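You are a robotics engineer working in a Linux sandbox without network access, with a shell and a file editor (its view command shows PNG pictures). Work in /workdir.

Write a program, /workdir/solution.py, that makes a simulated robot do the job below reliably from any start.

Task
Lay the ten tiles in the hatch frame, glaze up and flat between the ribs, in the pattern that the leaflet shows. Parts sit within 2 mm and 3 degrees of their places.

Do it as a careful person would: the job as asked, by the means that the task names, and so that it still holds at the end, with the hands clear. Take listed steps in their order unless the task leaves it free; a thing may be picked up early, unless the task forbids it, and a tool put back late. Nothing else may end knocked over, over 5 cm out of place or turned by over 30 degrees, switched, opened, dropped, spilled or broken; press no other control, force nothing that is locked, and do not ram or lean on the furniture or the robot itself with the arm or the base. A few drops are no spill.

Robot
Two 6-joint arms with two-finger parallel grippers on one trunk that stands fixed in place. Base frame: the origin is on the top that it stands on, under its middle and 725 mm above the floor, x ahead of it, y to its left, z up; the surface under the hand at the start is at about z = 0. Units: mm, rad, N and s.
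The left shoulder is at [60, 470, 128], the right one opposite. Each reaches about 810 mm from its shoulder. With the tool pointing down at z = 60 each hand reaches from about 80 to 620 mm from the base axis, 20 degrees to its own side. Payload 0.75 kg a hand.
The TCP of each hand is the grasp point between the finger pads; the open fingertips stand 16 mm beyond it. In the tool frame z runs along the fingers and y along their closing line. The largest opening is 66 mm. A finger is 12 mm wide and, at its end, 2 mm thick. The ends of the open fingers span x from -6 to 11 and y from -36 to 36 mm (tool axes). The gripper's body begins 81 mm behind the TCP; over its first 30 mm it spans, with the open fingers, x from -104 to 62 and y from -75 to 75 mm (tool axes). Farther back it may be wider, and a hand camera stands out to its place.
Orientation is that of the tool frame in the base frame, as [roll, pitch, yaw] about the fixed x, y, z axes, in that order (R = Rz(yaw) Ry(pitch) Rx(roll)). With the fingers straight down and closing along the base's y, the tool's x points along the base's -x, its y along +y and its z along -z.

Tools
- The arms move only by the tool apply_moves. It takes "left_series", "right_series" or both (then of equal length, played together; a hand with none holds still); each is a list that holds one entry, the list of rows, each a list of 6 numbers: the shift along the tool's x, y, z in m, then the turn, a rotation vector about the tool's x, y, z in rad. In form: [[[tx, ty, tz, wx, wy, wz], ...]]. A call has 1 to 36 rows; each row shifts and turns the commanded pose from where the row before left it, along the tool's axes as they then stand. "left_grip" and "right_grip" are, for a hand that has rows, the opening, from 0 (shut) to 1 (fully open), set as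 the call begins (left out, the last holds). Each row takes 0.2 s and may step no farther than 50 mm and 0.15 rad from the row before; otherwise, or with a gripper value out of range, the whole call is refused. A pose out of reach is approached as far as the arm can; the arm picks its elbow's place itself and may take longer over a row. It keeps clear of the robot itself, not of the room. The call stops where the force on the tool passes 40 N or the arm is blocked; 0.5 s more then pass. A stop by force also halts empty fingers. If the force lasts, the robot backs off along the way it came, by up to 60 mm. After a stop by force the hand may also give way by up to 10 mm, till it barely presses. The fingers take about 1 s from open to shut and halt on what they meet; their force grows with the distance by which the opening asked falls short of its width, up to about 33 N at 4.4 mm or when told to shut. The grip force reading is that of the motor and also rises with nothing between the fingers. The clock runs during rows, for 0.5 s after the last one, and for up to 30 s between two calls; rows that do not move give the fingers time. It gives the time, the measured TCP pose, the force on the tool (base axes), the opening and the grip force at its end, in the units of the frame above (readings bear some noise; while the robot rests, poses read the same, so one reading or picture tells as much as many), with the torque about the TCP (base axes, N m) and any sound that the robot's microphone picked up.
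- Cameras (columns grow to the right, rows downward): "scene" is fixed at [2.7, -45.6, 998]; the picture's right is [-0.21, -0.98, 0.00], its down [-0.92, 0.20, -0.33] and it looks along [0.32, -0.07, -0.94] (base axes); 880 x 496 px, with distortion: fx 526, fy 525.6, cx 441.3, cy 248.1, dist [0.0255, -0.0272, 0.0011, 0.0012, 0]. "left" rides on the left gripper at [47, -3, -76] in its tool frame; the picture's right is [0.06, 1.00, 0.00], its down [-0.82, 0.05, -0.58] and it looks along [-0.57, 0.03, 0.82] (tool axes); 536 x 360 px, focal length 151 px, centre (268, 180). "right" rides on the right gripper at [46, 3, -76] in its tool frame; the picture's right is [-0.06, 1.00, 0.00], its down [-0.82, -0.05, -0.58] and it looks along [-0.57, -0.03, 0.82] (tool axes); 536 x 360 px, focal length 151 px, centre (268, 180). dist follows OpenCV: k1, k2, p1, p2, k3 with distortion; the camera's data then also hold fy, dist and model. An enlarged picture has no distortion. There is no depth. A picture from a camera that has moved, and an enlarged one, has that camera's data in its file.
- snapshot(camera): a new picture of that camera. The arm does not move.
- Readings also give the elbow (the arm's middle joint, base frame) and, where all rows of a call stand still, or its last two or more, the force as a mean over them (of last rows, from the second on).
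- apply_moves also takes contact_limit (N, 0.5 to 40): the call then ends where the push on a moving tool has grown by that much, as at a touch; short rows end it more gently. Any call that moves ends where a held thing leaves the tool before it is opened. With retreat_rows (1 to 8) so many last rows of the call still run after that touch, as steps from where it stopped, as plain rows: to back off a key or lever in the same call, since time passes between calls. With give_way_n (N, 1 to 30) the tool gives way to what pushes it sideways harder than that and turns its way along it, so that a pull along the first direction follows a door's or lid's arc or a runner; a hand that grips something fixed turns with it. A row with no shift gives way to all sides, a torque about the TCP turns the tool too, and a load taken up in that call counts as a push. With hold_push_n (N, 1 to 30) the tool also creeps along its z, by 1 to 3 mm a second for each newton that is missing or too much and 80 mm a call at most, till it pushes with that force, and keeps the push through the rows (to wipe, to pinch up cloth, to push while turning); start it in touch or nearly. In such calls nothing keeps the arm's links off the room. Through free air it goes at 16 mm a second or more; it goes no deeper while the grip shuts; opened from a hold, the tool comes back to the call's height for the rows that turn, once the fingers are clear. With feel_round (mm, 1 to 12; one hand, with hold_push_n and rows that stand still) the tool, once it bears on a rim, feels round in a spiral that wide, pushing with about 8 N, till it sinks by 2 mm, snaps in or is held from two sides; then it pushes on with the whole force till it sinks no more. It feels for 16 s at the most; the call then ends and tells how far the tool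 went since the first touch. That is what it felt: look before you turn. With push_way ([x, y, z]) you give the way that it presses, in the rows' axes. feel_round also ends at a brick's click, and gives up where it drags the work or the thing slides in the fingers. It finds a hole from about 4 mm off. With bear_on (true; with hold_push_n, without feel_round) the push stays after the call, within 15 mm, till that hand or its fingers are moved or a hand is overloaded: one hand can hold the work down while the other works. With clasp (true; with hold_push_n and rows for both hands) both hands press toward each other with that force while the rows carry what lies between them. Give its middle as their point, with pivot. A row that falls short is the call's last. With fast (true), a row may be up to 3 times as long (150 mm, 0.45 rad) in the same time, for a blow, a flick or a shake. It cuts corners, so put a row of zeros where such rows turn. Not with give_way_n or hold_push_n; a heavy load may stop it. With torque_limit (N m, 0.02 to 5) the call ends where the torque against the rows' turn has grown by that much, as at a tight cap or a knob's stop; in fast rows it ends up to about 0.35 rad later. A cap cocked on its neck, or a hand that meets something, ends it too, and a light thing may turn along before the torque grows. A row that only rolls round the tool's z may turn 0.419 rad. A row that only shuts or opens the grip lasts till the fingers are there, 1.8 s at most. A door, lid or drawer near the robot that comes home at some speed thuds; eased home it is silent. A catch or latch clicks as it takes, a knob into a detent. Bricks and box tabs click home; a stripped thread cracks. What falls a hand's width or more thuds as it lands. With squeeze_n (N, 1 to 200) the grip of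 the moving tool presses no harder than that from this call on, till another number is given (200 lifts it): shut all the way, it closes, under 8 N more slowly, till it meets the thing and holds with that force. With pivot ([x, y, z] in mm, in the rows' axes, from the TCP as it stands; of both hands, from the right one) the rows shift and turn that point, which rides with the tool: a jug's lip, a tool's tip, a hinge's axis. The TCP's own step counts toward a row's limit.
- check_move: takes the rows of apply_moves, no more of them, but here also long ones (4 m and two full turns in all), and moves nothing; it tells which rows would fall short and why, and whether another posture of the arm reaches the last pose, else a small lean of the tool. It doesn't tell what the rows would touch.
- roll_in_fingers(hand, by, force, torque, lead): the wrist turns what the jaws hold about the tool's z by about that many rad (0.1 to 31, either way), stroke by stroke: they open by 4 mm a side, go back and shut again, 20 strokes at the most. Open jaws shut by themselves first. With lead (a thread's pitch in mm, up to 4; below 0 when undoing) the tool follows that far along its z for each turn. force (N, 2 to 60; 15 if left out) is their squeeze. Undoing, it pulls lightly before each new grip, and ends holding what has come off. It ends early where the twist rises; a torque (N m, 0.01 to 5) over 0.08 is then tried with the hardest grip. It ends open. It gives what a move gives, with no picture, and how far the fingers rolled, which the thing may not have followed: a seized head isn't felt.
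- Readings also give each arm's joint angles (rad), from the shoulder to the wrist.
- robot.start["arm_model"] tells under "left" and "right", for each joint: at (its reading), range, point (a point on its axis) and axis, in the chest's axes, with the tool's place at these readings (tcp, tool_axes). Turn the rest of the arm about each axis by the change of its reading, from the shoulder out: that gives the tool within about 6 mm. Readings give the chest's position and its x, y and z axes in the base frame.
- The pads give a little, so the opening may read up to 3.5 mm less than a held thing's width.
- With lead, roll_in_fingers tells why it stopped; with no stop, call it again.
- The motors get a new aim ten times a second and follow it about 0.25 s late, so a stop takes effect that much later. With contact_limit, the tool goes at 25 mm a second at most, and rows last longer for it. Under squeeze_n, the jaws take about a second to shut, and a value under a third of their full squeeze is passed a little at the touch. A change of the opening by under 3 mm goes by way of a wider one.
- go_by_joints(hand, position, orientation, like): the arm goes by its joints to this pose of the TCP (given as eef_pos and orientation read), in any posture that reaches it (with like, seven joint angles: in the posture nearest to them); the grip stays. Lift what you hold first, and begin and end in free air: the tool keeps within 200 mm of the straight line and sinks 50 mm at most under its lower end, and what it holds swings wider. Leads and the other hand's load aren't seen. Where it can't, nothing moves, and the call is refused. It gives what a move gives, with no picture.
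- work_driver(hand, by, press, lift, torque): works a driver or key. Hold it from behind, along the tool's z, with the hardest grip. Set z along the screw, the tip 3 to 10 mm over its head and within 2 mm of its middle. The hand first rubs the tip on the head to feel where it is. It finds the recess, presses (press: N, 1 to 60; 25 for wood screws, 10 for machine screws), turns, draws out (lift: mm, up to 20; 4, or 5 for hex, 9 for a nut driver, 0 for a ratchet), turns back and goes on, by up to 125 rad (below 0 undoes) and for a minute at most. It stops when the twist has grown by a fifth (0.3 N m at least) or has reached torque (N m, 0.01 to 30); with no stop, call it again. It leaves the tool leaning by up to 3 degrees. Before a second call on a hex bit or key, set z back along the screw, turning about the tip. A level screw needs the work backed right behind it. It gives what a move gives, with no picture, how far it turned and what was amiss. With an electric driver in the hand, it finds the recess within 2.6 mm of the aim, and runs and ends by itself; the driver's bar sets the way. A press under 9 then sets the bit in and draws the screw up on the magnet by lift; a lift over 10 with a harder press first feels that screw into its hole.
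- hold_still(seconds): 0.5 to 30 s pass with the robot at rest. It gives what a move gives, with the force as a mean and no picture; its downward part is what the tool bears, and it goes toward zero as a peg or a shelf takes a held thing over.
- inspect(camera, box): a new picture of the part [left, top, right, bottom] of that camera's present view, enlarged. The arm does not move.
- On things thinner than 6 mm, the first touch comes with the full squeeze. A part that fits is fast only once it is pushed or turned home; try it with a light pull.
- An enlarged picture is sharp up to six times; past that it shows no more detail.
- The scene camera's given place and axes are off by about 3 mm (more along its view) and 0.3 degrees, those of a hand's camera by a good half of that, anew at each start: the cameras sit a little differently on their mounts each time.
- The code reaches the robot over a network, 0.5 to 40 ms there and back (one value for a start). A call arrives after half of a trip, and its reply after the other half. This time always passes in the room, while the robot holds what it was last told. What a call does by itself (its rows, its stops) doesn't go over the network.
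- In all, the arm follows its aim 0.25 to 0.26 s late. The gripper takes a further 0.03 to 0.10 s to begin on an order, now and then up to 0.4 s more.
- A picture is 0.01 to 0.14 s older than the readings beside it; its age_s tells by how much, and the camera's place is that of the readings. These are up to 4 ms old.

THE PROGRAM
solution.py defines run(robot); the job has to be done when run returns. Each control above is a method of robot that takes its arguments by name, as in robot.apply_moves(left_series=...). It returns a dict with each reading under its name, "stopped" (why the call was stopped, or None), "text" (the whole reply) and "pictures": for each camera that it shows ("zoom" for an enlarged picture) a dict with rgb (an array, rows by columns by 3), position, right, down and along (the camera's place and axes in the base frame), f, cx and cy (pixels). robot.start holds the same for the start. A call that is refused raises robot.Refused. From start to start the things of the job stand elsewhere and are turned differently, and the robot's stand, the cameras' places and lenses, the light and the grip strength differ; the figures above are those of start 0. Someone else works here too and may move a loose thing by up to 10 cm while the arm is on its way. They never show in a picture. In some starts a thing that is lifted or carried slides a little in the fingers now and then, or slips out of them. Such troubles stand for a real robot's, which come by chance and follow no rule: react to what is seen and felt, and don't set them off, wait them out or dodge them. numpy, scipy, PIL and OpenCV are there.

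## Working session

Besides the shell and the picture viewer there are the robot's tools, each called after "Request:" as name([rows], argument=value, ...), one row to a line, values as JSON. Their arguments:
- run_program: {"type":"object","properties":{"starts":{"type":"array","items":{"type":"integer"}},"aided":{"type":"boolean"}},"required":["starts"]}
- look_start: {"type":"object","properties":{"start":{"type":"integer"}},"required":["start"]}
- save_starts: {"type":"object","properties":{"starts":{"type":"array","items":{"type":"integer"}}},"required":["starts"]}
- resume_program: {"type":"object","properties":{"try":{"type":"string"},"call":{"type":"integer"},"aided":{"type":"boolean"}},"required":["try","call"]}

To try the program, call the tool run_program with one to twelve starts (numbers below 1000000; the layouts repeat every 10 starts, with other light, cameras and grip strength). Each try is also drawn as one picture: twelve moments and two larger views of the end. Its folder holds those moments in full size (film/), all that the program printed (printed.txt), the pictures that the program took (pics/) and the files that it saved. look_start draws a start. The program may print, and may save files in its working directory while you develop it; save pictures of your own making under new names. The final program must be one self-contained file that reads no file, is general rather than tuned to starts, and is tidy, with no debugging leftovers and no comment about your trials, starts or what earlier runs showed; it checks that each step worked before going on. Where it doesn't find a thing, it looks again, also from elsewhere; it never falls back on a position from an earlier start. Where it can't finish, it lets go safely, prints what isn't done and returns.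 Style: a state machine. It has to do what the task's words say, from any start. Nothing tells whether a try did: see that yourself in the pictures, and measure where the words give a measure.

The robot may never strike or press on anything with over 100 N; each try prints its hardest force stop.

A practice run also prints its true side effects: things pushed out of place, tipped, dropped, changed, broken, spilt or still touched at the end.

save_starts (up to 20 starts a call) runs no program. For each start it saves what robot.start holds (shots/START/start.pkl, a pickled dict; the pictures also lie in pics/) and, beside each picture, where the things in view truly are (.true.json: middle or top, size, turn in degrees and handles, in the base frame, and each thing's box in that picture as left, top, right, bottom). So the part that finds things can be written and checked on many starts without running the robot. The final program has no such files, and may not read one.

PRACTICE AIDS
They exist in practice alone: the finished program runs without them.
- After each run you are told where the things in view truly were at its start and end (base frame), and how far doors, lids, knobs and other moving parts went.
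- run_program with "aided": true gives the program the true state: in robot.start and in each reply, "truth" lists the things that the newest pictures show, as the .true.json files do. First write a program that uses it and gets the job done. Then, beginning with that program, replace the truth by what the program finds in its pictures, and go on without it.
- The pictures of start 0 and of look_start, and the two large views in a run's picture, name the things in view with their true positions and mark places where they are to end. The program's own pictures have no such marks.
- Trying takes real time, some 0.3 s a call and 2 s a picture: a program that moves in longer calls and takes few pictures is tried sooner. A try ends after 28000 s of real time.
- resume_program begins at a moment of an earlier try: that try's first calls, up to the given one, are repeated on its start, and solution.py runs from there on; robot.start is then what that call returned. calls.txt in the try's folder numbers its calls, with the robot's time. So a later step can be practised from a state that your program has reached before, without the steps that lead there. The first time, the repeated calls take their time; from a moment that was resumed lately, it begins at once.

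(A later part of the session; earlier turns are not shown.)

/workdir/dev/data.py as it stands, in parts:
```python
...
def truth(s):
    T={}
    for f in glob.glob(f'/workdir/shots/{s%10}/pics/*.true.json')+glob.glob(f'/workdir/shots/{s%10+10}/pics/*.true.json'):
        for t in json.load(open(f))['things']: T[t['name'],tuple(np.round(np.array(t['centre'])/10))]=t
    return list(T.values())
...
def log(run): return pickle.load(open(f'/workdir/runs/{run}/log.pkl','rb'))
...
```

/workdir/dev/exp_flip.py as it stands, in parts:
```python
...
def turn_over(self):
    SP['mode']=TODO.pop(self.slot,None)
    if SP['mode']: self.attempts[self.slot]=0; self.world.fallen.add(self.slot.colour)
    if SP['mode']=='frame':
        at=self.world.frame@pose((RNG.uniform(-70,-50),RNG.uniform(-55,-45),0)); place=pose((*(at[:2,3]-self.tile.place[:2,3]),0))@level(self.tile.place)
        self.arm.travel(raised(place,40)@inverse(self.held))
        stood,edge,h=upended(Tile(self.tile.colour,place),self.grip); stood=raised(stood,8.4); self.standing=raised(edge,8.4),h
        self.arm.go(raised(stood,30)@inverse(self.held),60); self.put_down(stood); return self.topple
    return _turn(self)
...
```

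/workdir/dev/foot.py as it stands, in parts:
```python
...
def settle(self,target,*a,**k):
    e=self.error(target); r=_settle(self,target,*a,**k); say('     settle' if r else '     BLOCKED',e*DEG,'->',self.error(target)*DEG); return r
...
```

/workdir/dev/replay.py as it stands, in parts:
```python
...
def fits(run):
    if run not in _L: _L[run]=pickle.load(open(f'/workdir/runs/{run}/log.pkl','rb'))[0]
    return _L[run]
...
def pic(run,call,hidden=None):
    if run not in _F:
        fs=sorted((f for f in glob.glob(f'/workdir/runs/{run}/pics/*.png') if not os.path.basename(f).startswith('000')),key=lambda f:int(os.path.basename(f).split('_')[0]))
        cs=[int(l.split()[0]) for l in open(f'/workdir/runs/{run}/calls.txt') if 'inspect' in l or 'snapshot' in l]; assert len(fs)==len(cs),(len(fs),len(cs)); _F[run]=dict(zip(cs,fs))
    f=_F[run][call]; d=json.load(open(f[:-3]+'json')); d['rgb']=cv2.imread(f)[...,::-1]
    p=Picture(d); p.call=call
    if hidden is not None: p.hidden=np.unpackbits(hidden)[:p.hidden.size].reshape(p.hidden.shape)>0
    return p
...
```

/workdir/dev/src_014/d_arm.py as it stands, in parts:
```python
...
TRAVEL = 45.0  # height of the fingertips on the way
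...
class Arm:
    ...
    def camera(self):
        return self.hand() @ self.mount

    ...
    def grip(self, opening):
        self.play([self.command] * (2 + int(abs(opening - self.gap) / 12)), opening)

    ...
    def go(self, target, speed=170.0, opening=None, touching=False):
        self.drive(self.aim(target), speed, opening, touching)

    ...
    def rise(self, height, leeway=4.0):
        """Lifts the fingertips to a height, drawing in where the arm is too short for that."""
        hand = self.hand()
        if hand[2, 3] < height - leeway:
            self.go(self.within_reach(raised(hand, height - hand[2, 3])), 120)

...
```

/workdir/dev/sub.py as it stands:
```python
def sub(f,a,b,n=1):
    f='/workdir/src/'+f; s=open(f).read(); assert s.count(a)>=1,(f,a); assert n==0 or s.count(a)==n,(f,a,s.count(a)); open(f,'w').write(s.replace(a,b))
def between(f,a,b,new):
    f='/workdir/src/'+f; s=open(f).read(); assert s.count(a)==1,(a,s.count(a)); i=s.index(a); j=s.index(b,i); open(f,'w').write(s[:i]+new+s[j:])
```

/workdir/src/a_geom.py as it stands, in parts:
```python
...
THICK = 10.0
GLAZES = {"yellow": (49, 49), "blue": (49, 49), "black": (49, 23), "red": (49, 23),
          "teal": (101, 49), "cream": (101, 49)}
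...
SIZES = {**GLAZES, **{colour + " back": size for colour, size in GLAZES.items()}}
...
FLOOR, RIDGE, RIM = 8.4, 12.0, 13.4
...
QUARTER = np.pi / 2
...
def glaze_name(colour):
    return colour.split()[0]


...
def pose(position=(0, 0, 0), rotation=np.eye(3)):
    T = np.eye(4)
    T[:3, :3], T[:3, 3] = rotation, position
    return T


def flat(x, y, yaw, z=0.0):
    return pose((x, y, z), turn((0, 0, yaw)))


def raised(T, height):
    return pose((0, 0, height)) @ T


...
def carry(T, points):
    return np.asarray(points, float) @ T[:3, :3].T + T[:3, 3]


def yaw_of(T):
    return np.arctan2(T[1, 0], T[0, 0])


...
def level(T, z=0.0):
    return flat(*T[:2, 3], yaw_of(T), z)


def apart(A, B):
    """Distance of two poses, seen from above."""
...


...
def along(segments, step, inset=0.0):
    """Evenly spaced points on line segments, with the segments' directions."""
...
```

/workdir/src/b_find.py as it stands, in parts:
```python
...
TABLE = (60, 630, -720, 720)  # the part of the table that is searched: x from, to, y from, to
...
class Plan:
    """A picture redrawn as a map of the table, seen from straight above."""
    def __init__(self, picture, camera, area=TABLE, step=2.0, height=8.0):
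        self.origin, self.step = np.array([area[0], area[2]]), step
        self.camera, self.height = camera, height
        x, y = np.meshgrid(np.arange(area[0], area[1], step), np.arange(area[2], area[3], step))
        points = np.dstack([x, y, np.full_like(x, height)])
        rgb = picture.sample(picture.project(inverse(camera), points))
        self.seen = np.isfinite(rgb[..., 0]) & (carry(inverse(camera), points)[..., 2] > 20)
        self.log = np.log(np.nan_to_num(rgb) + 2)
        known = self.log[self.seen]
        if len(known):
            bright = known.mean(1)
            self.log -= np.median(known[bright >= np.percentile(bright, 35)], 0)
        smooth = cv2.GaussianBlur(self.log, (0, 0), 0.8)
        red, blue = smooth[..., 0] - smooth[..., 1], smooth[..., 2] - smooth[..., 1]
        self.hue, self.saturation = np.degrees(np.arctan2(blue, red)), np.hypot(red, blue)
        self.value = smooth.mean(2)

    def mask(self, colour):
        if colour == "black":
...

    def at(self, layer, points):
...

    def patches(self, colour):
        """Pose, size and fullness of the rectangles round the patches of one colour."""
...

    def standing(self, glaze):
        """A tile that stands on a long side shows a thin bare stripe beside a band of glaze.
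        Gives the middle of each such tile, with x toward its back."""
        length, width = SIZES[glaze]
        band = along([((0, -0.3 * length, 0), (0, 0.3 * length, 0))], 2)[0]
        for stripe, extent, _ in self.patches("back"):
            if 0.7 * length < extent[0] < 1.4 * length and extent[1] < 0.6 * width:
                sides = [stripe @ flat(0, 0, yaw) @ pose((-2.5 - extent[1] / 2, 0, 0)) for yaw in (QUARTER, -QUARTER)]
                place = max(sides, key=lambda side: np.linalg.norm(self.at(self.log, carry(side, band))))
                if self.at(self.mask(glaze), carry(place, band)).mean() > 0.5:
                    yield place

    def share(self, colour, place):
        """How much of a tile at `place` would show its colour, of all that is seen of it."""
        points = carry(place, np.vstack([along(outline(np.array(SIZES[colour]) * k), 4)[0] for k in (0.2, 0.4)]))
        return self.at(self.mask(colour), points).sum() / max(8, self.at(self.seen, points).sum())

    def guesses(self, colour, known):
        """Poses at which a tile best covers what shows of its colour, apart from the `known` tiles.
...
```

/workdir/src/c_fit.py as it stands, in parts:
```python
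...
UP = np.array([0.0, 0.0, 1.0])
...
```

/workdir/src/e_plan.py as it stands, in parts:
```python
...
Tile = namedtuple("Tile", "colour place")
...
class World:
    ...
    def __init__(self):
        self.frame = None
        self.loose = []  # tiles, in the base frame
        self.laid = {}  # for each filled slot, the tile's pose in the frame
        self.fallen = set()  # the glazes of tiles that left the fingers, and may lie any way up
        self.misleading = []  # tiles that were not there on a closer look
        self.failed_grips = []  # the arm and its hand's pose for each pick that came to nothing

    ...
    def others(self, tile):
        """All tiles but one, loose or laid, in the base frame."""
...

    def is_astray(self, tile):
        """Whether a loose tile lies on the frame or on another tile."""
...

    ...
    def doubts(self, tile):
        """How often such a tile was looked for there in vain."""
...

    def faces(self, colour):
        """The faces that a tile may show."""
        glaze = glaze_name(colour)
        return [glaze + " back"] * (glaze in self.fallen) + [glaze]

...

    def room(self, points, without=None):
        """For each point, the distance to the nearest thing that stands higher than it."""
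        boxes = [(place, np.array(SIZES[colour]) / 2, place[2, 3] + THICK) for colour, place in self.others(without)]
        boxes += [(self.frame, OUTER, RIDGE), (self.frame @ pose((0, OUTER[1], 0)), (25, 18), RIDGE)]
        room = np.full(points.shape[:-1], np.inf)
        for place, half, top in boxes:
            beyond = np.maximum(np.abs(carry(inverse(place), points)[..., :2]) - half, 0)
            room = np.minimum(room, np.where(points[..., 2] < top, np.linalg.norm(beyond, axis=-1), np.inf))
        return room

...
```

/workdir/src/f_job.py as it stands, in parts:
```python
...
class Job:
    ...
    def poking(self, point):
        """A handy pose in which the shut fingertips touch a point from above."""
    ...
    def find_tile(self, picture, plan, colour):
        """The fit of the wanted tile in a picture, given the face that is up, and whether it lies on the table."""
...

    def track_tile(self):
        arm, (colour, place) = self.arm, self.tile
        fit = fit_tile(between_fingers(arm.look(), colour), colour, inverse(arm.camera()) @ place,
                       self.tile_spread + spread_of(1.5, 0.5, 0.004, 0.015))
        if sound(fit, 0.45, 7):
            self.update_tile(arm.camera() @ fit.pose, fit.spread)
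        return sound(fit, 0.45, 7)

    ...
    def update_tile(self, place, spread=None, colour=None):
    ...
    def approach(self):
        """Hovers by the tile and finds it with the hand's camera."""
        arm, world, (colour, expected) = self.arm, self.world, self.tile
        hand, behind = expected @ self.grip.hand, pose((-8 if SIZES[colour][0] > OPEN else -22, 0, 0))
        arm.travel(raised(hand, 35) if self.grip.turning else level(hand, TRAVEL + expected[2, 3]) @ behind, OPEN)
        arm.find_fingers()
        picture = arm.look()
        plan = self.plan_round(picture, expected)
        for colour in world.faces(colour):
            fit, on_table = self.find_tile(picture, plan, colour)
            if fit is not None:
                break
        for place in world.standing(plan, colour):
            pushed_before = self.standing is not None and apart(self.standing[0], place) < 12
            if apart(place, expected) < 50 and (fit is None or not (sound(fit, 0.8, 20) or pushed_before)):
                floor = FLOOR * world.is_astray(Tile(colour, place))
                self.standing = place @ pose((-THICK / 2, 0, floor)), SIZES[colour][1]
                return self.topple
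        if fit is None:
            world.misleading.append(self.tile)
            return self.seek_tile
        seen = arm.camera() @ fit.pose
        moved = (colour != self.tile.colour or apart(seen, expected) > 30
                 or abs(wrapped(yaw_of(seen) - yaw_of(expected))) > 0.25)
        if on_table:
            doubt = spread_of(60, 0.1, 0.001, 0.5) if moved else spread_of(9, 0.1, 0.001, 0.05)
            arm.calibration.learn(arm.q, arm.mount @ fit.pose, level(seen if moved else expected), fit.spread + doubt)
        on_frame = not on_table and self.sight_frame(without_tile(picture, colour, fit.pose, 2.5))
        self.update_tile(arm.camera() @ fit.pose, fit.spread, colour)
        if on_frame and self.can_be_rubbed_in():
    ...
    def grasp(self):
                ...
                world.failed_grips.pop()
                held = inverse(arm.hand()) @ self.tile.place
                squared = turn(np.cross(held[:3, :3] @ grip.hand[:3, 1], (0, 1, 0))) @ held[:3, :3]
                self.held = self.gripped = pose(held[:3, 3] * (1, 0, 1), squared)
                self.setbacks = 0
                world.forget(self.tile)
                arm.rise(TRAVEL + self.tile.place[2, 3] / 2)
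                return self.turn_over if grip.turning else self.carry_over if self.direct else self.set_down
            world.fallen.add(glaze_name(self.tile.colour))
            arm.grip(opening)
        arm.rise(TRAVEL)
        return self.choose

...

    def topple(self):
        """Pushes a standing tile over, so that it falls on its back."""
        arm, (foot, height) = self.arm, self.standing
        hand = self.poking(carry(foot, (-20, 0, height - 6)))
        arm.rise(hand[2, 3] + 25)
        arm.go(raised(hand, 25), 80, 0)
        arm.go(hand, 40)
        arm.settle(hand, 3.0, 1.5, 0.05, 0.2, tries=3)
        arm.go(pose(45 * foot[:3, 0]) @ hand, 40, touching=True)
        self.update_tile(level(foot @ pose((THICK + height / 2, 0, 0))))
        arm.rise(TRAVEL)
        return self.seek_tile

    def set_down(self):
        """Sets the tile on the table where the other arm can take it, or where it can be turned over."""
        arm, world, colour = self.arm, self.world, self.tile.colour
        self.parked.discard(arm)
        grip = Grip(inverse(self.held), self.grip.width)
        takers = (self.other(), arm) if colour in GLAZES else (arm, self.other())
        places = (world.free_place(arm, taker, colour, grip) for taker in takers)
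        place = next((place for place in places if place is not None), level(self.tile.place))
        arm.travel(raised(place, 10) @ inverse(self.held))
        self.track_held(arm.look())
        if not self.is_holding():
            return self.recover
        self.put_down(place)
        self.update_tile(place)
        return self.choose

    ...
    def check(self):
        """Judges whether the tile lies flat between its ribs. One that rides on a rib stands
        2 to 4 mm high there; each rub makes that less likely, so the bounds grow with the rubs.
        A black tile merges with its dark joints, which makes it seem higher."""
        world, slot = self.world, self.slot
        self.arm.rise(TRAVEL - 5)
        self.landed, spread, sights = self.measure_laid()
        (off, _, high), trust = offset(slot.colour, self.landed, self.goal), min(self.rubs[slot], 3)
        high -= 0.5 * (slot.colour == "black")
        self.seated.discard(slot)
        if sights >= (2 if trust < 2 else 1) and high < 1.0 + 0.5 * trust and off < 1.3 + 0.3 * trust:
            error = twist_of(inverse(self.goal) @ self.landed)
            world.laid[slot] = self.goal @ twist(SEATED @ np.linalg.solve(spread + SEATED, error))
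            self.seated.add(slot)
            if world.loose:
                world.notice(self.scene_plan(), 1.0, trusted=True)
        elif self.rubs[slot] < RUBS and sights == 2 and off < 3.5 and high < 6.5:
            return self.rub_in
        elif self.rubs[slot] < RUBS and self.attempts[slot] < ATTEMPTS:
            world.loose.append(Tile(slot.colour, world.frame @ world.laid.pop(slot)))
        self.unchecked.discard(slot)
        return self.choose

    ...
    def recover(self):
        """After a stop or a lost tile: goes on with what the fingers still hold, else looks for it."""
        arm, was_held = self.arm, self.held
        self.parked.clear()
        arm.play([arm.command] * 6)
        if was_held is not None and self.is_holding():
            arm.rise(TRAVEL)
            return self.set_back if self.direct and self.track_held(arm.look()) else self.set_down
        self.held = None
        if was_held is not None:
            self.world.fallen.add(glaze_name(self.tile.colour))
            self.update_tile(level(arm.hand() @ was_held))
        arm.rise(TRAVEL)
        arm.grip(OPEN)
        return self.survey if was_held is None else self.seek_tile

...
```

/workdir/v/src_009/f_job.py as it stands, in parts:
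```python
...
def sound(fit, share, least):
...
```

View /workdir/v/a.png

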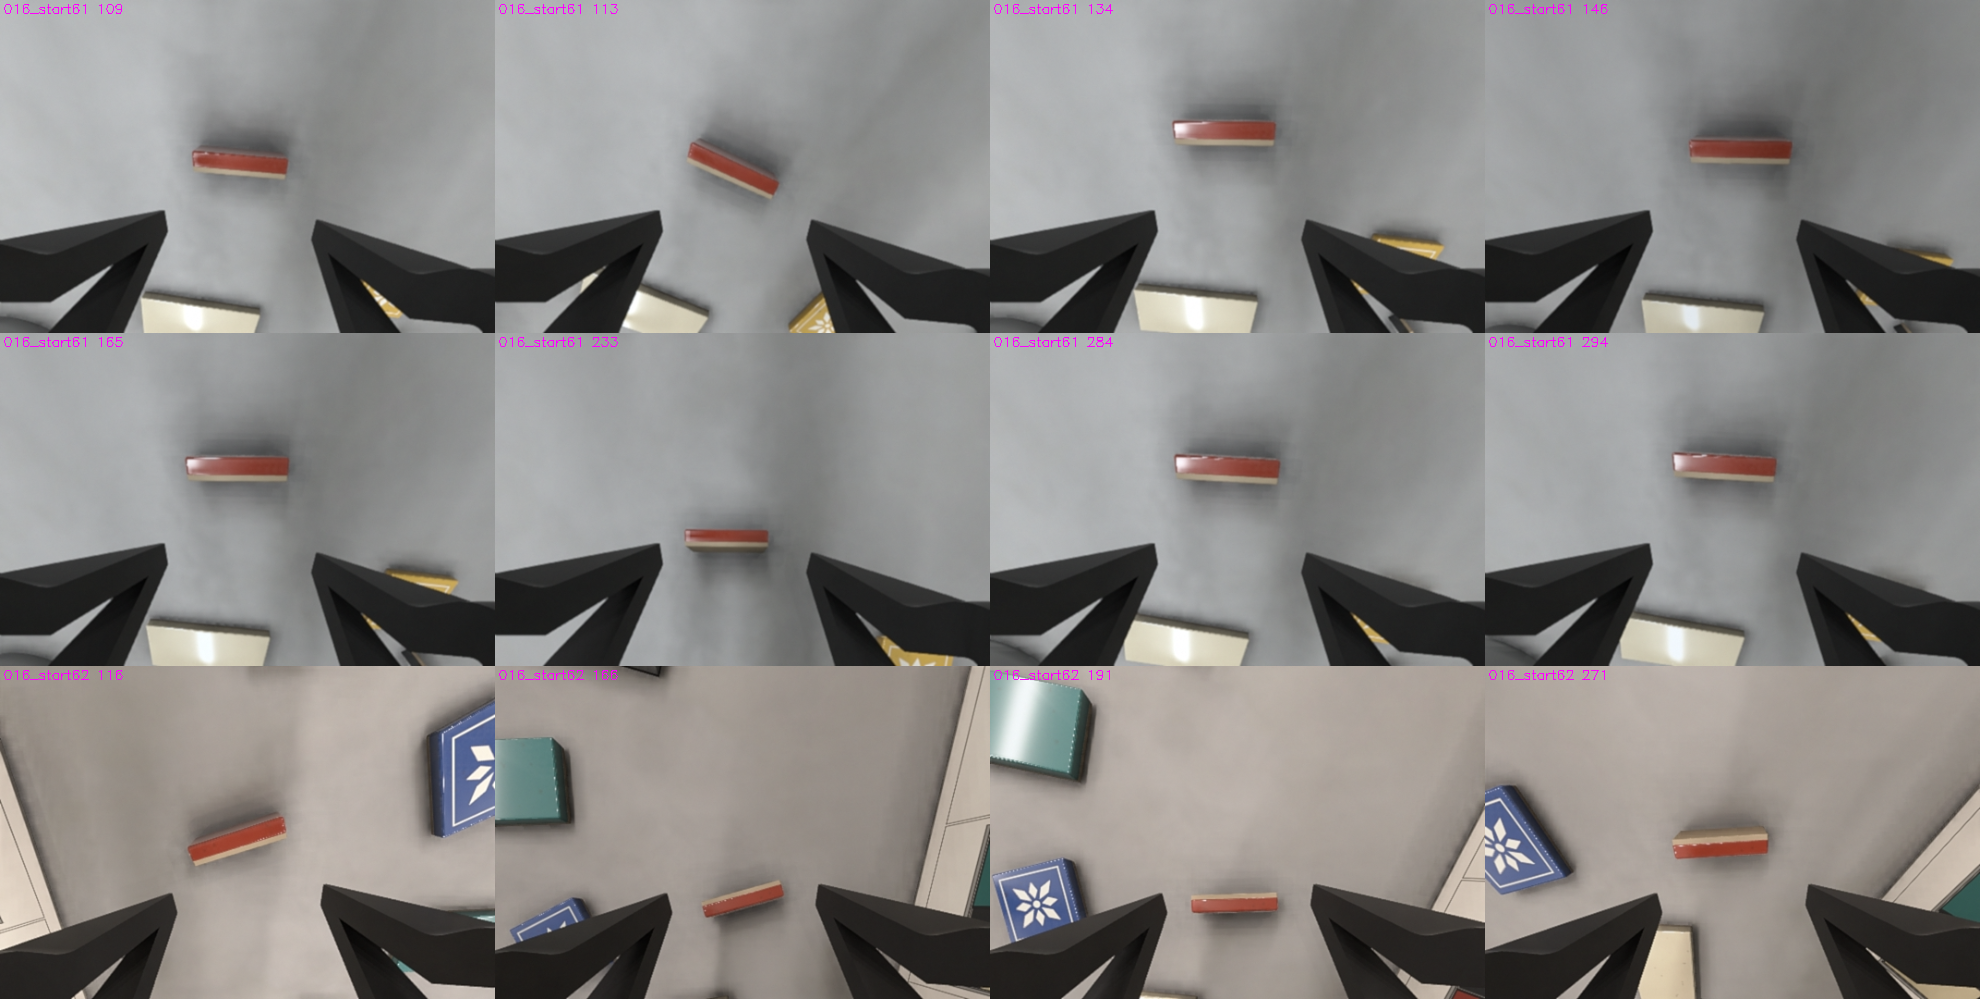

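View /workdir/runs/016_start62/pics/000_scene.png

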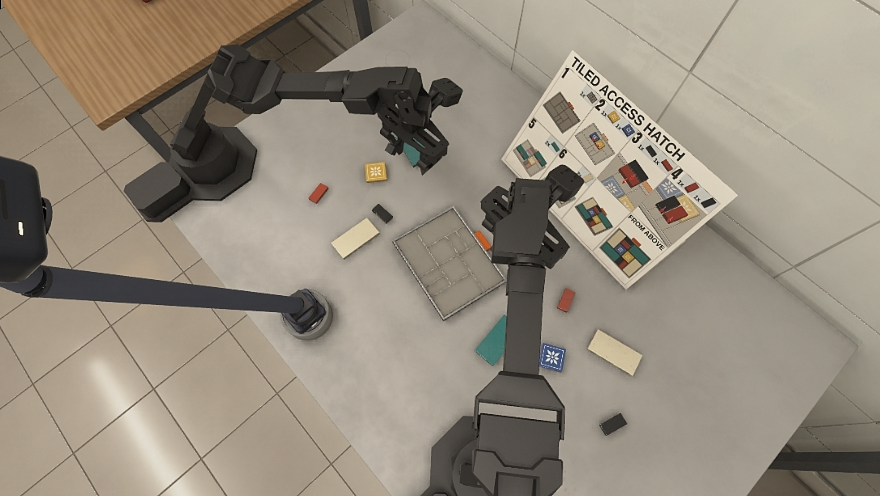

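```bash
cd /workdir/dev; python3 story.py $(cd ../runs; ls -d 009* 010* 011* 012* 013* 014* 2>/dev/null) 2>/dev/null | grep -E "slip|recover" | cut -c1-250; grep -h "TOPPLE" -A12 ../runs/01[56]*/log.txt | grep -E "TOPPLE|APPROACH" | sed -e 's/Slot([^)]*)//' -e 's/direct.*ODD/ODD/' | cut -c1-200
```

```text
178 217s red(-26,39): Ar49(1) g Ar49 Ar49 g c lay(5) recover@224 c lay(6)
247 300s red(39,-52): Al49(1) g down Ar23 g recover@292 survey@303 Ar23 g c lay(4)
614 707s cream(78,-26): Ar(1) survey@617 Ar Ar survey@625 Ar survey@631 Ar survey@636 Ar g recover@662 survey@671 Ar g Ar
11 37s yellow(26,0): Al g down STOP@22:slip recover@22 survey@24 Al g down Ar g Ar g Ar g Ar g Ar g Ar g Ar g
294 398s red(39,-52): Al23(1) g down recover@310 survey@320 Al23 Al23 g down recover@343 survey@352 Al23 g down recover@376 survey@384 Al23 g down recover@403 survey@411
482 660s teal(52,52): Ar g c recover@503 survey@511 Ar g c lay(3) recover@539 survey@549 Ar g c lay recover@574 c recover@579 survey@588 Ar g c recover@606 survey@615
618 846s teal(-52,-52): Ar g c recover@637 c recover@641 survey@650 Ar g c recover@674 survey@683 Ar g c recover@704 STOP@707:slip recover@707 survey@709 Al g Al g c lay(6) seek_frame@772 down
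778 1061s cream(-78,26): Al g c recover@819 survey@827 Al g c recover@886 survey@894 Al g c recover@935 survey@943 Al g c recover@970 survey@978 Al g c recover@997 survey@1006
1009 1361s cream(78,-26): Ar g c recover@1025 STOP@1029:slip recover@1029 survey@1032 Ar g Ar Ar Ar Ar Ar Ar
111 216s blue(-26,0): Ar g c lay STOP@161:slip(5) recover@161 seek_tile@164 Ar g c STOP@198:slip recover@198 seek_tile@200 Ar Ar g c * lay(5) [-?]
354 545s red(39,-52): Al49 g down Ar23 g c * lay(3) [- RIDE13/29?] STOP@399:49 N recover@399 survey@402
405 631s black(13,-52): Al23 g down Ar49 g c lay(3) [-?] [-?] [-?] [-?] STOP@481:46 N recover@481 survey@484
117 182s black(-26,65): Ar49 g c * lay(10) c * lay STOP@203:40 N(4) recover@203 c * lay(12) c * lay(11) c lay(4) [- RIDE9/21?] [-?] [-?] [-?] [-?]
228 334s black(13,-52): Ar49 g c * lay STOP@258:40 N(4) recover@258 c lay(4) [-?] [-?] [-?] [-?] [-?]
51 91s blue(-26,0): Ar g blocked@57 blocked@60 blocked@63 blocked@66 Ar g recover@72 survey@74 Ar g blocked@94 blocked@97 blocked@100 blocked@103 Ar g blocked@110 blocked@113 blocked@116 blocked@119 Ar recover@120 survey@122 Ar g blocked@146 blocked@
622 1154s blue(-26,0): Ar recover@623 survey@625 Ar g recover@631 survey@633 Ar g recover@639 survey@641 Ar g recover@647 survey@649 Ar g recover@655 survey@657 Ar g recover@663 survey@665
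248 413s teal(52,52): Ar g c lay(4) [2.3/5.3 RIDE2/22?] rub [1.5/1.7?] rub STOP@287:45 N recover@287 survey@290 tear [1.0/0.2]
723 1089s cream(-78,26): Ar g blocked@729 blocked@732 blocked@735 recover@738 survey@740 Ar g c lay blocked@759(3) set_back@760 c lay(3) [0.4/0.2]
903 1337s teal(-52,-52): Ar g blocked@909 blocked@912 blocked@915 recover@918 survey@920 Ar g blocked@929 blocked@932 blocked@935 blocked@938 Ar g recover@945 survey@947 Ar g recover@954 survey@956 Ar g recover@963 survey@965 Ar g recover@972 survey@
  34    85 TOPPLE foot [ 454.8 -241.2    0.    -0.    -0.  -106.1] height 23 ODD [('narrow', [446.0, -251.0, 12.0], -16.0, 90)]
  40   100 APPROACH  right <red back> [ 442.3 -260.8    4. ] r=436 ODD [('narrow', [442.0, -267.0, 5.0], -15.0, 180)]
  72   154 TOPPLE foot [ 180.3 -234.1    0.     0.     0.   150.2] height 23 ODD [('narrow', [167.0, -230.0, 12.0], 61.0, 90)]
  78   167 APPROACH  right <red> [ 155.1 -223.9    4. ] r=264 ODD []
 193   351 TOPPLE foot [284.  241.6   0.    0.    0.   81.1] height 49 ODD [('square', [289.0, 275.0, 5.0], 81.0, 180), ('narrow', [358.0, -374.0, 12.0], -23.0, 90)]
 199   370 APPROACH  left <yellow back> [284.3 270.7   4. ] r=300 ODD [('square', [289.0, 275.0, 5.0], 81.0, 180), ('narrow', [358.0, -374.0, 12.0], -23.0, 90)]
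 230   434 TOPPLE foot [286.5 289.3   0.    0.    0.   85.7] height 49 ODD [('square', [286.0, 297.0, 25.0], -95.0, 90), ('narrow', [358.0, -374.0, 12.0], -23.0, 90)]
 237   455 APPROACH  left <yellow> [285.6 321.7   4. ] r=270 ODD [('narrow', [358.0, -374.0, 12.0], -23.0, 90)]
 349   642 TOPPLE foot [ 367.9 -359.7    0.    -0.    -0.  -111.8] height 23 ODD [('narrow', [358.0, -374.0, 12.0], -23.0, 90)]
 356   658 APPROACH  right <black> [ 357.9 -378.7    4. ] r=312 ODD []
 403   736 TOPPLE foot [484.4 299.7   0.    0.    0.   75. ] height 101 ODD [('long t', [502.0, 367.0, 5.0], 75.0, 180)]
 408   748 APPROACH  left <teal back> [498.  360.6   4. ] r=452 ODD [('long t', [502.0, 367.0, 5.0], 75.0, 180)]
 425   779 TOPPLE foot [ 487.4  314.5    0.    -0.    -0.  -105.4] height 101 ODD []
 433   807 APPROACH  right <teal> [ 298.2 -270.9    0. ] r=311 ODD []
  49   136 TOPPLE foot [389.2 283.9   0.    0.    0.   67.6] height 23 ODD [('narrow', [399.0, 292.0, 12.0], -20.0, 90)]
  55   148 APPROACH  left <red back> [396.9 312.2   4. ] r=372 ODD [('narrow', [404.0, 307.0, 5.0], -20.0, 180)]
  70   174 TOPPLE foot [404.7 316.5   0.    0.    0.   71.3] height 23 ODD [('narrow', [415.0, 324.0, 12.0], -18.0, 90)]
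  77   194 APPROACH  right <red> [ 446. -258.   -2.] r=440 ODD []
 196   384 TOPPLE foot [374.4 187.6   0.    0.    0.   99.9] height 49 ODD [('narrow', [378.0, -602.0, 12.0], 12.0, 90)]
 201   399 APPROACH  left <yellow> [387.4 176.1   4. ] r=440 ODD [('narrow', [378.0, -602.0, 12.0], 12.0, 90)]
 306   569 TOPPLE foot [ 248.  -116.5    8.4   -0.    -0.   -99.1] height 23 ODD [('narrow', [248.0, -122.0, 21.0], -10.0, 89), ('narrow', [378.0, -602.0, 12.0], 12.0, 90)]
 312   588 APPROACH  right <red back> [ 242.6 -139.7    4. ] r=377 ODD [('narrow', [245.0, -138.0, 15.0], -10.0, 175), ('narrow', [378.0, -602.0, 12.0], 12.0, 90)]
 352   660 TOPPLE foot [ 434.1 -249.7    0.    -0.    -0.   -90.5] height 23 ODD [('narrow', [435.0, -257.0, 12.0], 179.0, 90), ('narrow', [378.0, -602.0, 12.0], 12.0, 90)]
 358   674 APPROACH  right <red> [ 433.4 -271.7    4. ] r=423 ODD [('narrow', [378.0, -602.0, 12.0], 12.0, 90)]
 414   779 TOPPLE foot [ 406.6 -594.3    0.     0.     0.   108.4] height 23 ODD [('narrow', [403.0, -593.0, 12.0], 18.0, 90)]
 421   800 APPROACH  right <black> [ 399.3 -578.9    4. ] r=356 ODD []
  39   108 TOPPLE foot [ 401.3   70.     0.    -0.    -0.  -140.4] height 23 ODD [('narrow', [401.0, 71.0, 12.0], -48.0, 90)]
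  46   130 APPROACH  left <black back> [336.3 102.3   4. ] r=460 ODD [('narrow', [378.0, 51.0, 12.0], -48.0, 90)]
 233   559 TOPPLE foot [206.3 210.4   0.    0.    0.  -87.3] height 23 ODD [('narrow', [378.0, 51.0, 12.0], -48.0, 90), ('narrow', [206.0, 207.0, 12.0], 2.0, 90)]
 416  1068 TOPPLE foot [370.2  38.9   0.    0.    0.   42.3] height 23 ODD [('narrow', [378.0, 51.0, 12.0], -48.0, 90), ('narrow', [205.0, 205.0, 12.0], 4.0, 90)]
 422  1080 APPROACH  left <black back> [196.6 195.3   4. ] r=307 ODD [('narrow', [205.0, 205.0, 12.0], 4.0, 90)]
 526  1262 TOPPLE foot [ 392.9 -471.4    0.     0.     0.   112. ] height 101 ODD [('long t', [371.0, -410.0, 5.0], 112.0, 180), ('narrow', [205.0, 205.0, 12.0], 4.0, 90)]
 531  1275 APPROACH  right <cream back> [ 366.8 -409.8    4. ] r=312 ODD [('long t', [371.0, -410.0, 5.0], 112.0, 180), ('narrow', [205.0, 205.0, 12.0], 4.0, 90)]
 563  1347 TOPPLE foot [ 390.1 -452.7    0.     0.     0.   -66.1] height 101 ODD [('narrow', [205.0, 205.0, 12.0], 4.0, 90)]
 570  1368 APPROACH  right <cream> [ 411.1 -510.     4. ] r=353 ODD [('narrow', [205.0, 205.0, 12.0], 4.0, 90)]
 609  1426 TOPPLE foot [ 326.9 -512.3    0.     0.     0.   -74.5] height 49 ODD [('narrow', [205.0, 205.0, 12.0], 4.0, 90)]
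 616  1447 APPROACH  right <blue> [ 316.1 -489.1    4. ] r=257 ODD [('narrow', [205.0, 205.0, 12.0], 4.0, 90)]
  41   108 TOPPLE foot [ 303.6 -588.4    0.    -0.    -0.  -107.3] height 23 ODD [('narrow', [295.0, -594.0, 12.0], -16.0, 90)]
  48   128 APPROACH  left <black> [276.9  80.7   0. ] r=446 ODD [('narrow', [283.0, -620.0, 12.0], -39.0, 90)]
 271   639 TOPPLE foot [ 438.8 -377.6    0.     0.     0.   110.2] height 23 ODD [('narrow', [434.0, -370.0, 12.0], 20.0, 90), ('narrow', [283.0, -620.0, 12.0], -39.0, 90)]
 280   663 APPROACH  right <red back> [ 630.3 -158.4    4. ] r=650 ODD [('narrow', [283.0, -620.0, 12.0], -39.0, 90)]
 438  1074 TOPPLE foot [ 410.9 -438.9    0.     0.     0.   104.6] height 101 ODD [('long t', [393.0, -376.0, 5.0], 105.0, 180), ('narrow', [283.0, -620.0, 12.0], -39.0, 90)]
 445  1102 APPROACH  left <black back> [302. 636.  -2.] r=293 ODD [('long t', [393.0, -376.0, 5.0], 105.0, 180), ('narrow', [283.0, -620.0, 12.0], -39.0, 90)]
 463  1136 TOPPLE foot [ 390.4 -353.2    0.     0.     0.   -74. ] height 101 ODD [('narrow', [283.0, -620.0, 12.0], -39.0, 90)]
 468  1148 APPROACH  right <cream> [ 406.6 -414.8    4. ] r=351 ODD [('narrow', [283.0, -620.0, 12.0], -39.0, 90)]
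 518  1225 TOPPLE foot [ 331.9 -431.3    0.     0.     0.   -58. ] height 49 ODD [('narrow', [283.0, -620.0, 12.0], -39.0, 90)]
 523  1235 APPROACH  right <blue> [ 318.2 -413.1    4. ] r=264 ODD [('narrow', [283.0, -620.0, 12.0], -39.0, 90)]
  29    59 TOPPLE foot [474.4 334.    0.    0.    0.  174.2] height 23 ODD [('narrow', [465.0, 328.0, 12.0], -98.0, 90)]
  36    79 APPROACH  left <black back> [431.5 329.7   4. ] r=397 ODD [('narrow', [431.0, 330.0, 5.0], -95.0, 180)]
  49   107 TOPPLE foot [421.6 333.5   0.    0.    0.  175.3] height 23 ODD [('narrow', [412.0, 330.0, 12.0], -96.0, 90)]
  57   133 APPROACH  left <black back> [258.6 444.3   4. ] r=200 ODD []
 112   238 TOPPLE foot [349.4 482.2   0.    0.    0.   97.9] height 23 ODD [('narrow', [348.0, 486.0, 12.0], 7.0, 90)]
 119   255 APPROACH  left <red> [344.5 501.5   4. ] r=286 ODD []
 274   497 TOPPLE foot [ 437.5 -303.     0.     0.     0.   -84.4] height 101 ODD [('long t', [439.0, -370.0, 5.0], 95.0, 180)]
 279   509 APPROACH  right <cream back> [ 438.4 -369.7    4. ] r=391 ODD [('long t', [439.0, -370.0, 5.0], 95.0, 180)]
 293   540 TOPPLE foot [ 436.2 -317.3    0.     0.     0.    95.8] height 101 ODD []
 301   570 APPROACH  left <cream> [213. 276.   0.] r=247 ODD []
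 341   638 TOPPLE foot [ 293.9 -163.9    0.     0.     0.   -56.9] height 49 ODD []
 348   657 APPROACH  right <blue> [ 280.7 -146.8    4. ] r=391 ODD []
  24    57 TOPPLE foot [ 443.1 -332.7    0.    -0.    -0.  -108. ] height 23 ODD [('narrow', [441.0, -329.0, 12.0], -18.0, 90)]
  30    72 APPROACH  right <black back> [ 434.4 -349.1    4. ] r=393 ODD [('narrow', [437.0, -342.0, 5.0], -18.0, 180)]
  43    96 TOPPLE foot [ 433.1 -359.     0.    -0.    -0.  -109.9] height 23 ODD [('narrow', [429.0, -357.0, 12.0], -19.0, 90)]
  51   124 APPROACH  left <black> [376.3 258.9   0. ] r=380 ODD []
 134   294 TOPPLE foot [294.2 503.1   0.    0.    0.  -66.4] height 23 ODD [('narrow', [293.0, 498.0, 12.0], 25.0, 90)]
 141   312 APPROACH  left <red> [302.3 478.4   4. ] r=242 ODD []
 317   670 TOPPLE foot [ 413.3 -158.6    0.     0.     0.    84. ] height 23 ODD [('narrow', [412.0, -149.0, 12.0], -4.0, 90)]
 385   804 TOPPLE foot [280.4 112.9   8.4   0.    0.   69.4] height 23 ODD [('narrow', [280.0, 124.0, 20.0], -20.0, 90)]
 393   823 APPROACH  left <black> [291.9 135.5   4. ] r=407 ODD [('narrow', [285.0, 140.0, 15.0], -21.0, 4)]
 479   973 TOPPLE foot [181.9 270.6   0.    0.    0.   29.4] height 101 ODD [('long t', [233.0, 305.0, 5.0], -150.0, 180)]
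 487   995 APPROACH  left <cream back> [232.6 302.7   4. ] r=240 ODD [('long t', [233.0, 305.0, 5.0], -150.0, 180)]
 500  1020 TOPPLE foot [ 192.3  280.     0.    -0.    -0.  -150.9] height 101 ODD []
 506  1032 APPROACH  left <cream> [135.9 247.1   4. ] r=235 ODD []
 569  1138 TOPPLE foot [ 353.9 -249.2    0.     0.     0.   -85.2] height 49 ODD []
 575  1152 APPROACH  right <blue> [ 347.2 -222.6    4. ] r=379 ODD []
```

```bash
cd /workdir/dev; cp -r ../src src_016; cat > e.py <<'E'
from sub import *
between('b_find.py','    def standing(self, glaze):','    def share(','''    def standing(self, glaze):
        """A tile that stands on a long side shows a thin band of glaze beside a bare stripe. Gives the
        middle of each such band, with x toward the stripe, and how much of the stripe shows."""
        length, width = SIZES[glaze]
        line, bare = along([((0, -0.3 * length, 0), (0, 0.3 * length, 0))], 2)[0], self.mask("back")
        for band, extent, fullness in self.patches(glaze):
            if 0.6 * length < extent[0] < 1.4 * length and extent[1] < 0.85 * width and fullness > 0.5:
                sides = [band @ flat(0, 0, yaw) @ pose((extent[1] / 2, 0, 0)) for yaw in (QUARTER, -QUARTER)]
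                shares = [np.any([self.at(bare, carry(side, line + (out, 0, 0))) for out in np.arange(0, 4, 0.5)], 0).mean()
                          for side in sides]
                yield sides[np.argmax(shares)], np.ptp(shares)

''')
E
python3 e.py; cat > t_stand.py <<'E'
from replay import *
import re
def things(T): return T['things'] if isinstance(T,dict) else T
for run in '015_start47 015_start53 016_start61 016_start62 016_start64 016_start66'.split():
    done=set()
    for e in fits(run):
        if e['state']!='approach' or e['name']!='fit_tile' or e['call'] in done: continue
        done.add(e['call']); g=glaze_name(e['args'][0])
        if SIZES[g][1]>30: continue
        p=pic(run,e['call'],e['hidden']); c=e['camera']; at=carry(c,(0,0,0))[:2]; st=(c@e['args'][1])[:2,3]
        odd=[t for t in things(e['truth']) if 'narrow' in t['name'] and 60<t['tilt']<120 and np.linalg.norm(t['centre'][:2]-st)<70]
        pl=Plan(p,c,(st[0]-80,st[0]+80,st[1]-80,st[1]+80),0.6,23)
        r=list(pl.standing(g))
        if r or odd: print(run,e['call'],g,'TRUE',[(t['centre'],t['yaw']) for t in odd],'->',[(np.round(T[:2,3]),round(np.degrees(yaw_of(T))),round(s,2)) for T,s in r])
E
python3 t_stand.py
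```

```text
015_start47 129 black TRUE [] -> [(array([291., 147.]), -173, np.float64(0.0))]
015_start47 342 black TRUE [([358.0, -374.0, 12.0], -23.0)] -> [(array([ 367., -369.]), -112, np.float64(1.0))]
015_start47 349 black TRUE [([358.0, -374.0, 12.0], -23.0)] -> [(array([ 364., -368.]), -112, np.float64(1.0))]
015_start53 391 black TRUE [([378.0, -602.0, 12.0], 12.0)] -> [(array([ 380., -599.]), 104, np.float64(1.0))]
015_start53 396 black TRUE [([378.0, -602.0, 12.0], 12.0)] -> [(array([ 379., -601.]), 104, np.float64(1.0))]
015_start53 408 black TRUE [([403.0, -593.0, 12.0], 18.0)] -> [(array([ 400., -591.]), 108, np.float64(1.0))]
015_start53 414 black TRUE [([403.0, -593.0, 12.0], 18.0)] -> [(array([ 405., -589.]), 110, np.float64(1.0))]
016_start61 48 black TRUE [([378.0, 51.0, 12.0], -48.0)] -> []
016_start61 109 red TRUE [([206.0, 207.0, 12.0], 2.0)] -> [(array([206., 200.]), -87, np.float64(1.0))]
016_start61 113 red TRUE [([206.0, 207.0, 12.0], 2.0)] -> [(array([206., 200.]), -87, np.float64(1.0))]
016_start61 134 red TRUE [([206.0, 207.0, 12.0], 2.0)] -> [(array([209., 200.]), -87, np.float64(1.0))]
016_start61 146 red TRUE [([206.0, 207.0, 12.0], 2.0)] -> [(array([205., 201.]), -87, np.float64(1.0))]
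016_start61 165 red TRUE [([206.0, 207.0, 12.0], 2.0)] -> [(array([209., 201.]), -86, np.float64(1.0))]
016_start61 233 red TRUE [([206.0, 207.0, 12.0], 2.0)] -> [(array([207., 200.]), -87, np.float64(1.0))]
016_start61 274 red TRUE [([205.0, 205.0, 12.0], 4.0)] -> [(array([204., 198.]), -84, np.float64(1.0))]
016_start61 284 red TRUE [([205.0, 205.0, 12.0], 4.0)] -> [(array([208., 198.]), -84, np.float64(1.0))]
016_start61 294 red TRUE [([205.0, 205.0, 12.0], 4.0)] -> [(array([207., 198.]), -84, np.float64(1.0))]
016_start61 304 red TRUE [([205.0, 205.0, 12.0], 4.0)] -> [(array([207., 198.]), -84, np.float64(1.0))]
016_start61 306 red TRUE [([205.0, 205.0, 12.0], 4.0)] -> [(array([205., 198.]), -84, np.float64(1.0))]
016_start61 316 red TRUE [([205.0, 205.0, 12.0], 4.0)] -> [(array([207., 198.]), -84, np.float64(1.0))]
016_start61 326 red TRUE [([205.0, 205.0, 12.0], 4.0)] -> [(array([207., 198.]), -84, np.float64(1.0))]
016_start61 336 red TRUE [([205.0, 205.0, 12.0], 4.0)] -> [(array([207., 198.]), -85, np.float64(1.0))]
016_start61 346 red TRUE [([205.0, 205.0, 12.0], 4.0)] -> [(array([208., 198.]), -84, np.float64(1.0))]
016_start61 356 red TRUE [([205.0, 205.0, 12.0], 4.0)] -> [(array([207., 198.]), -84, np.float64(1.0))]
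016_start61 366 red TRUE [([205.0, 205.0, 12.0], 4.0)] -> [(array([207., 198.]), -84, np.float64(1.0))]
016_start61 376 red TRUE [([205.0, 205.0, 12.0], 4.0)] -> [(array([206., 198.]), -84, np.float64(1.0))]
016_start61 386 red TRUE [([205.0, 205.0, 12.0], 4.0)] -> [(array([208., 198.]), -84, np.float64(1.0))]
016_start61 396 red TRUE [([205.0, 205.0, 12.0], 4.0)] -> [(array([208., 198.]), -84, np.float64(1.0))]
016_start61 406 red TRUE [([205.0, 205.0, 12.0], 4.0)] -> [(array([207., 198.]), -84, np.float64(1.0))]
016_start61 416 black TRUE [([378.0, 51.0, 12.0], -48.0)] -> [(array([376.,  43.]), 43, np.float64(1.0))]
016_start61 424 black TRUE [([205.0, 205.0, 12.0], 4.0)] -> []
016_start61 446 black TRUE [] -> [(array([320., -25.]), -90, np.float64(0.0))]
016_start61 471 black TRUE [] -> [(array([329., -20.]), -90, np.float64(0.0))]
016_start62 70 black TRUE [] -> [(array([195.,  26.]), -95, np.float64(0.0))]
016_start62 116 red TRUE [([434.0, -370.0, 12.0], 20.0)] -> [(array([ 435., -367.]), 110, np.float64(1.0))]
016_start62 166 red TRUE [([434.0, -370.0, 12.0], 20.0)] -> [(array([ 436., -367.]), 110, np.float64(1.0))]
016_start62 191 red TRUE [([434.0, -370.0, 12.0], 20.0)] -> [(array([ 437., -367.]), 110, np.float64(1.0))]
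016_start62 217 red TRUE [([434.0, -370.0, 12.0], 20.0)] -> [(array([ 436., -367.]), 110, np.float64(1.0))]
016_start62 242 red TRUE [([434.0, -370.0, 12.0], 20.0)] -> [(array([ 436., -367.]), 110, np.float64(1.0))]
016_start62 271 red TRUE [([434.0, -370.0, 12.0], 20.0)] -> [(array([ 435., -368.]), 111, np.float64(1.0))]
016_start62 333 black TRUE [] -> [(array([243., 584.]), -132, np.float64(0.0))]
016_start62 335 black TRUE [] -> [(array([400., 709.]), 180, np.float64(0.0))]
016_start62 339 black TRUE [] -> [(array([429., 725.]), -126, np.float64(0.0))]
016_start62 360 black TRUE [] -> [(array([360., 610.]), 119, np.float64(0.0)), (array([362., 546.]), -94, np.float64(0.0))]
016_start62 371 black TRUE [] -> [(array([397., 721.]), 90, np.float64(1.0))]
016_start62 447 black TRUE [] -> [(array([223., 615.]), 120, np.float64(0.0))]
016_start64 112 red TRUE [([348.0, 486.0, 12.0], 7.0)] -> [(array([348., 490.]), 98, np.float64(1.0))]
016_start66 134 red TRUE [([293.0, 498.0, 12.0], 25.0)] -> [(array([298., 495.]), -66, np.float64(1.0))]
016_start66 259 red TRUE [([412.0, -149.0, 12.0], -4.0)] -> [(array([ 413., -152.]), 84, np.float64(1.0))]
016_start66 263 red TRUE [([412.0, -149.0, 12.0], -4.0)] -> [(array([ 412., -152.]), 84, np.float64(1.0))]
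016_start66 315 red TRUE [([412.0, -149.0, 12.0], -4.0)] -> [(array([ 413., -150.]), 84, np.float64(1.0))]
016_start66 317 red TRUE [([412.0, -149.0, 12.0], -4.0)] -> [(array([ 412., -152.]), 84, np.float64(1.0))]
016_start66 377 black TRUE [([280.0, 124.0, 20.0], -20.0)] -> [(array([282., 122.]), -106, np.float64(0.93)), (array([286., 118.]), 69, np.float64(1.0))]
016_start66 383 black TRUE [([280.0, 124.0, 20.0], -20.0)] -> [(array([283., 123.]), -111, np.float64(1.0)), (array([286., 119.]), 69, np.float64(1.0))]
016_start66 385 black TRUE [([280.0, 124.0, 20.0], -20.0)] -> [(array([285., 120.]), -101, np.float64(0.67)), (array([286., 119.]), 70, np.float64(1.0))]
```

```bash
cd /workdir/dev; cat > e.py <<'E'
from sub import *
between('b_find.py','    def standing(self, glaze):','    def share(','''    def standing(self, glaze):
        """A tile that stands on a long side shows a thin band of glaze beside a bare stripe. Gives the
        middle of each such band, with x toward the stripe, and how much of the stripe shows."""
        length, width = SIZES[glaze]
        line, bare, found = along([((0, -0.3 * length, 0), (0, 0.3 * length, 0))], 2)[0], self.mask("back"), []
        for band, extent, fullness in self.patches(glaze):
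            if 0.6 * length < extent[0] < 1.4 * length and extent[1] < 0.85 * width and fullness > 0.5:
                sides = [band @ flat(0, 0, yaw) @ pose((extent[1] / 2, 0, 0)) for yaw in (QUARTER, -QUARTER)]
                shares = [np.any([self.at(bare, carry(side, line + (k / 2, 0, 0))) for k in range(8)], 0).mean()
                          for side in sides]
                contrast = np.linalg.norm(self.at(self.log, carry(band @ flat(0, 0, QUARTER), line)))
                found.append((contrast, sides[np.argmax(shares)], np.ptp(shares)))
        return [entry[1:] for entry in sorted(found, key=lambda entry: -entry[0])]

''')
sub('b_find.py','''        self.log = np.log(np.nan_to_num(rgb) + 2)
''','''        self.seen &= (x >= TABLE[0]) & (x < TABLE[1]) & (y >= TABLE[2]) & (y < TABLE[3])
        self.log = np.log(np.nan_to_num(rgb) + 2)
''')
sub('e_plan.py','''        self.fallen = set()  # the glazes of tiles that left the fingers, and may lie any way up
''','''        self.fallen = []  # where tiles fell or were pushed, so that they may lie any way up
''')
between('e_plan.py','    def faces(self, colour):','    def room(','''    def from_fall(self, tile):
        """The distance of a tile from the nearest place where one of its kind fell."""
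        return min((apart(place, tile.place) for colour, place in self.fallen
                    if glaze_name(colour) == glaze_name(tile.colour)), default=np.inf)

    def may_be_upset(self, tile):
        return self.from_fall(tile) < 150

    def guess(self, plan, colour):
        """Tiles that a plan may show besides those known, short of those that misled before."""
        glaze, known = glaze_name(colour), self.others(None)
        tiles = [Tile(glaze, place) for place in plan.guesses(glaze, known)]
        upset = [Tile(glaze + " back", place) for place in plan.guesses(glaze + " back", known)]
        upset += [Tile(glaze, place @ flat(0, 0, QUARTER)) for place, _ in plan.standing(glaze)]
        tiles += [tile for tile in upset if self.may_be_upset(tile) and self.room(level(tile.place, RIDGE)[:3, 3]) > 0]
        return sorted((tile for tile in tiles if self.doubts(tile) < 2),
                      key=lambda tile: self.doubts(tile) + min(self.from_fall(tile) / 100, 2.5))

''')
sub('f_job.py','''        for colour in world.faces(colour):
            fit, on_table = self.find_tile(picture, plan, colour)
            if fit is not None:
                break
        for place in world.standing(plan, colour):
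            pushed_before = self.standing is not None and apart(self.standing[0], place) < 12
            if apart(place, expected) < 50 and (fit is None or not (sound(fit, 0.8, 20) or pushed_before)):
                floor = FLOOR * world.is_astray(Tile(colour, place))
                self.standing = place @ pose((-THICK / 2, 0, floor)), SIZES[colour][1]
                return self.topple
        if fit is None:
            world.misleading.append(self.tile)
            return self.seek_tile
''','''        glaze, upset = glaze_name(colour), colour not in GLAZES or world.may_be_upset(self.tile)
        for colour in [glaze + " back"] * upset + [glaze]:
            fit, on_table = self.find_tile(picture, plan, colour)
            if fit is not None:
                break
        if upset and (fit is None or not sound(fit, 0.8, 20)) and self.find_standing(picture, fit is None):
            return self.topple
        if fit is None:
            world.misleading.append(self.tile)
            world.failed_grips.append((arm, hand))
            return self.seek_tile
''')
sub('f_job.py','''    def track_tile(self):
''','''    def find_standing(self, picture, again):
        """Whether the wanted tile stands on a long side; only `again` where it was pushed before."""
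        glaze, (x, y) = glaze_name(self.tile.colour), self.tile.place[:2, 3]
        floor, height = FLOOR * self.world.is_astray(self.tile), SIZES[glaze][1]
        plan = Plan(picture, self.arm.camera(), (x - 90, x + 90, y - 90, y + 90), 0.6, floor + height)
        for place, stripe in plan.standing(glaze):
            if stripe > 0.6 and (again or self.standing is None or apart(self.standing[0], place) > 12):
                self.standing = place @ pose((-0.7 * THICK, 0, floor)), height
                return True
        return False

    def track_tile(self):
''')
sub('f_job.py','''            world.fallen.add(glaze_name(self.tile.colour))
            arm.grip(opening)''','''            world.fallen.append(self.tile)
            arm.grip(opening)''')
sub('f_job.py','''            self.world.fallen.add(glaze_name(self.tile.colour))
            self.update_tile(level(arm.hand() @ was_held))
''','''            self.update_tile(level(arm.hand() @ was_held))
            self.world.fallen.append(self.tile)
''')
sub('f_job.py','''            world.loose.append(Tile(slot.colour, world.frame @ world.laid.pop(slot)))
''','''            world.loose.append(Tile(slot.colour, world.frame @ world.laid.pop(slot)))
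            world.fallen.append(world.loose[-1])
''')
between('f_job.py','    def topple(self):','    def set_down(','''    def topple(self):
        """Pushes a standing tile over onto its back. The fingers rise with its edge, or it would only slide."""
        arm, (foot, height) = self.arm, self.standing
        hand = self.poking(carry(foot, (-17, 0, height - (9 if foot[2, 3] > 4 else 14))))
        arm.rise(foot[2, 3] + height + 20)
        arm.go(raised(hand, 32), 80, 0)
        arm.go(hand, 40)
        arm.settle(hand, 3.0, 1.5, 0.05, 0.2, tries=3)
        arm.go(pose(44 * foot[:3, 0] + 17 * UP) @ hand, 40, touching=True)
        self.update_tile(level(foot @ pose((THICK + height / 2, 0, 0))))
        self.world.fallen.append(self.tile)
        arm.rise(TRAVEL)
        return self.seek_tile

''')
E
python3 e.py; sed -i 's/self.world.fallen.add(self.slot.colour)/self.world.fallen.append(self.tile)/' exp_flip.py; python3 - <<'E'
import sys; sys.path.insert(0,'/workdir/dev')
from data import *
for s in range(10):
    T=truth(s); P=np.array([t['centre'] for t in T if 'tile' in t['name']]); print(s,P[:,:2].min(0),P[:,:2].max(0),[(t['name'],t['centre']) for t in T if 'tile' not in t['name']][:3])
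E
```

```text
0 [ 181. -467.] [522. 184.] [('hatch frame', [294.0, -190.0, 7.0]), ('leaflet', [667.0, -254.0, 133.0])]
1 [ 183. -559.] [521. 192.] [('hatch frame', [279.0, -131.0, 7.0]), ('leaflet', [623.0, -213.0, 133.0])]
2 [ 188. -578.] [447. 226.] [('hatch frame', [315.0, -111.0, 7.0]), ('leaflet', [658.0, -221.0, 133.0])]
3 [ 175. -588.] [473. 274.] [('hatch frame', [289.0, -176.0, 7.0]), ('leaflet', [660.0, -281.0, 133.0])]
4 [ 152. -255.] [487. 505.] [('hatch frame', [358.0, 73.0, 7.0]), ('leaflet', [680.0, 74.0, 133.0])]
5 [ 214. -560.] [489. 257.] [('hatch frame', [305.0, -189.0, 7.0]), ('leaflet', [659.0, -221.0, 133.0])]
6 [ 137. -315.] [505. 488.] [('hatch frame', [329.0, 67.0, 7.0]), ('leaflet', [678.0, 19.0, 133.0])]
7 [ 185. -392.] [474. 254.] [('hatch frame', [321.0, -71.0, 7.0]), ('leaflet', [661.0, -113.0, 133.0])]
8 [ 162. -515.] [525. 201.] [('hatch frame', [351.0, -144.0, 7.0]), ('leaflet', [641.0, -235.0, 133.0])]
9 [ 153. -597.] [454. 200.] [('hatch frame', [335.0, -118.0, 7.0]), ('leaflet', [614.0, -256.0, 133.0])]
```

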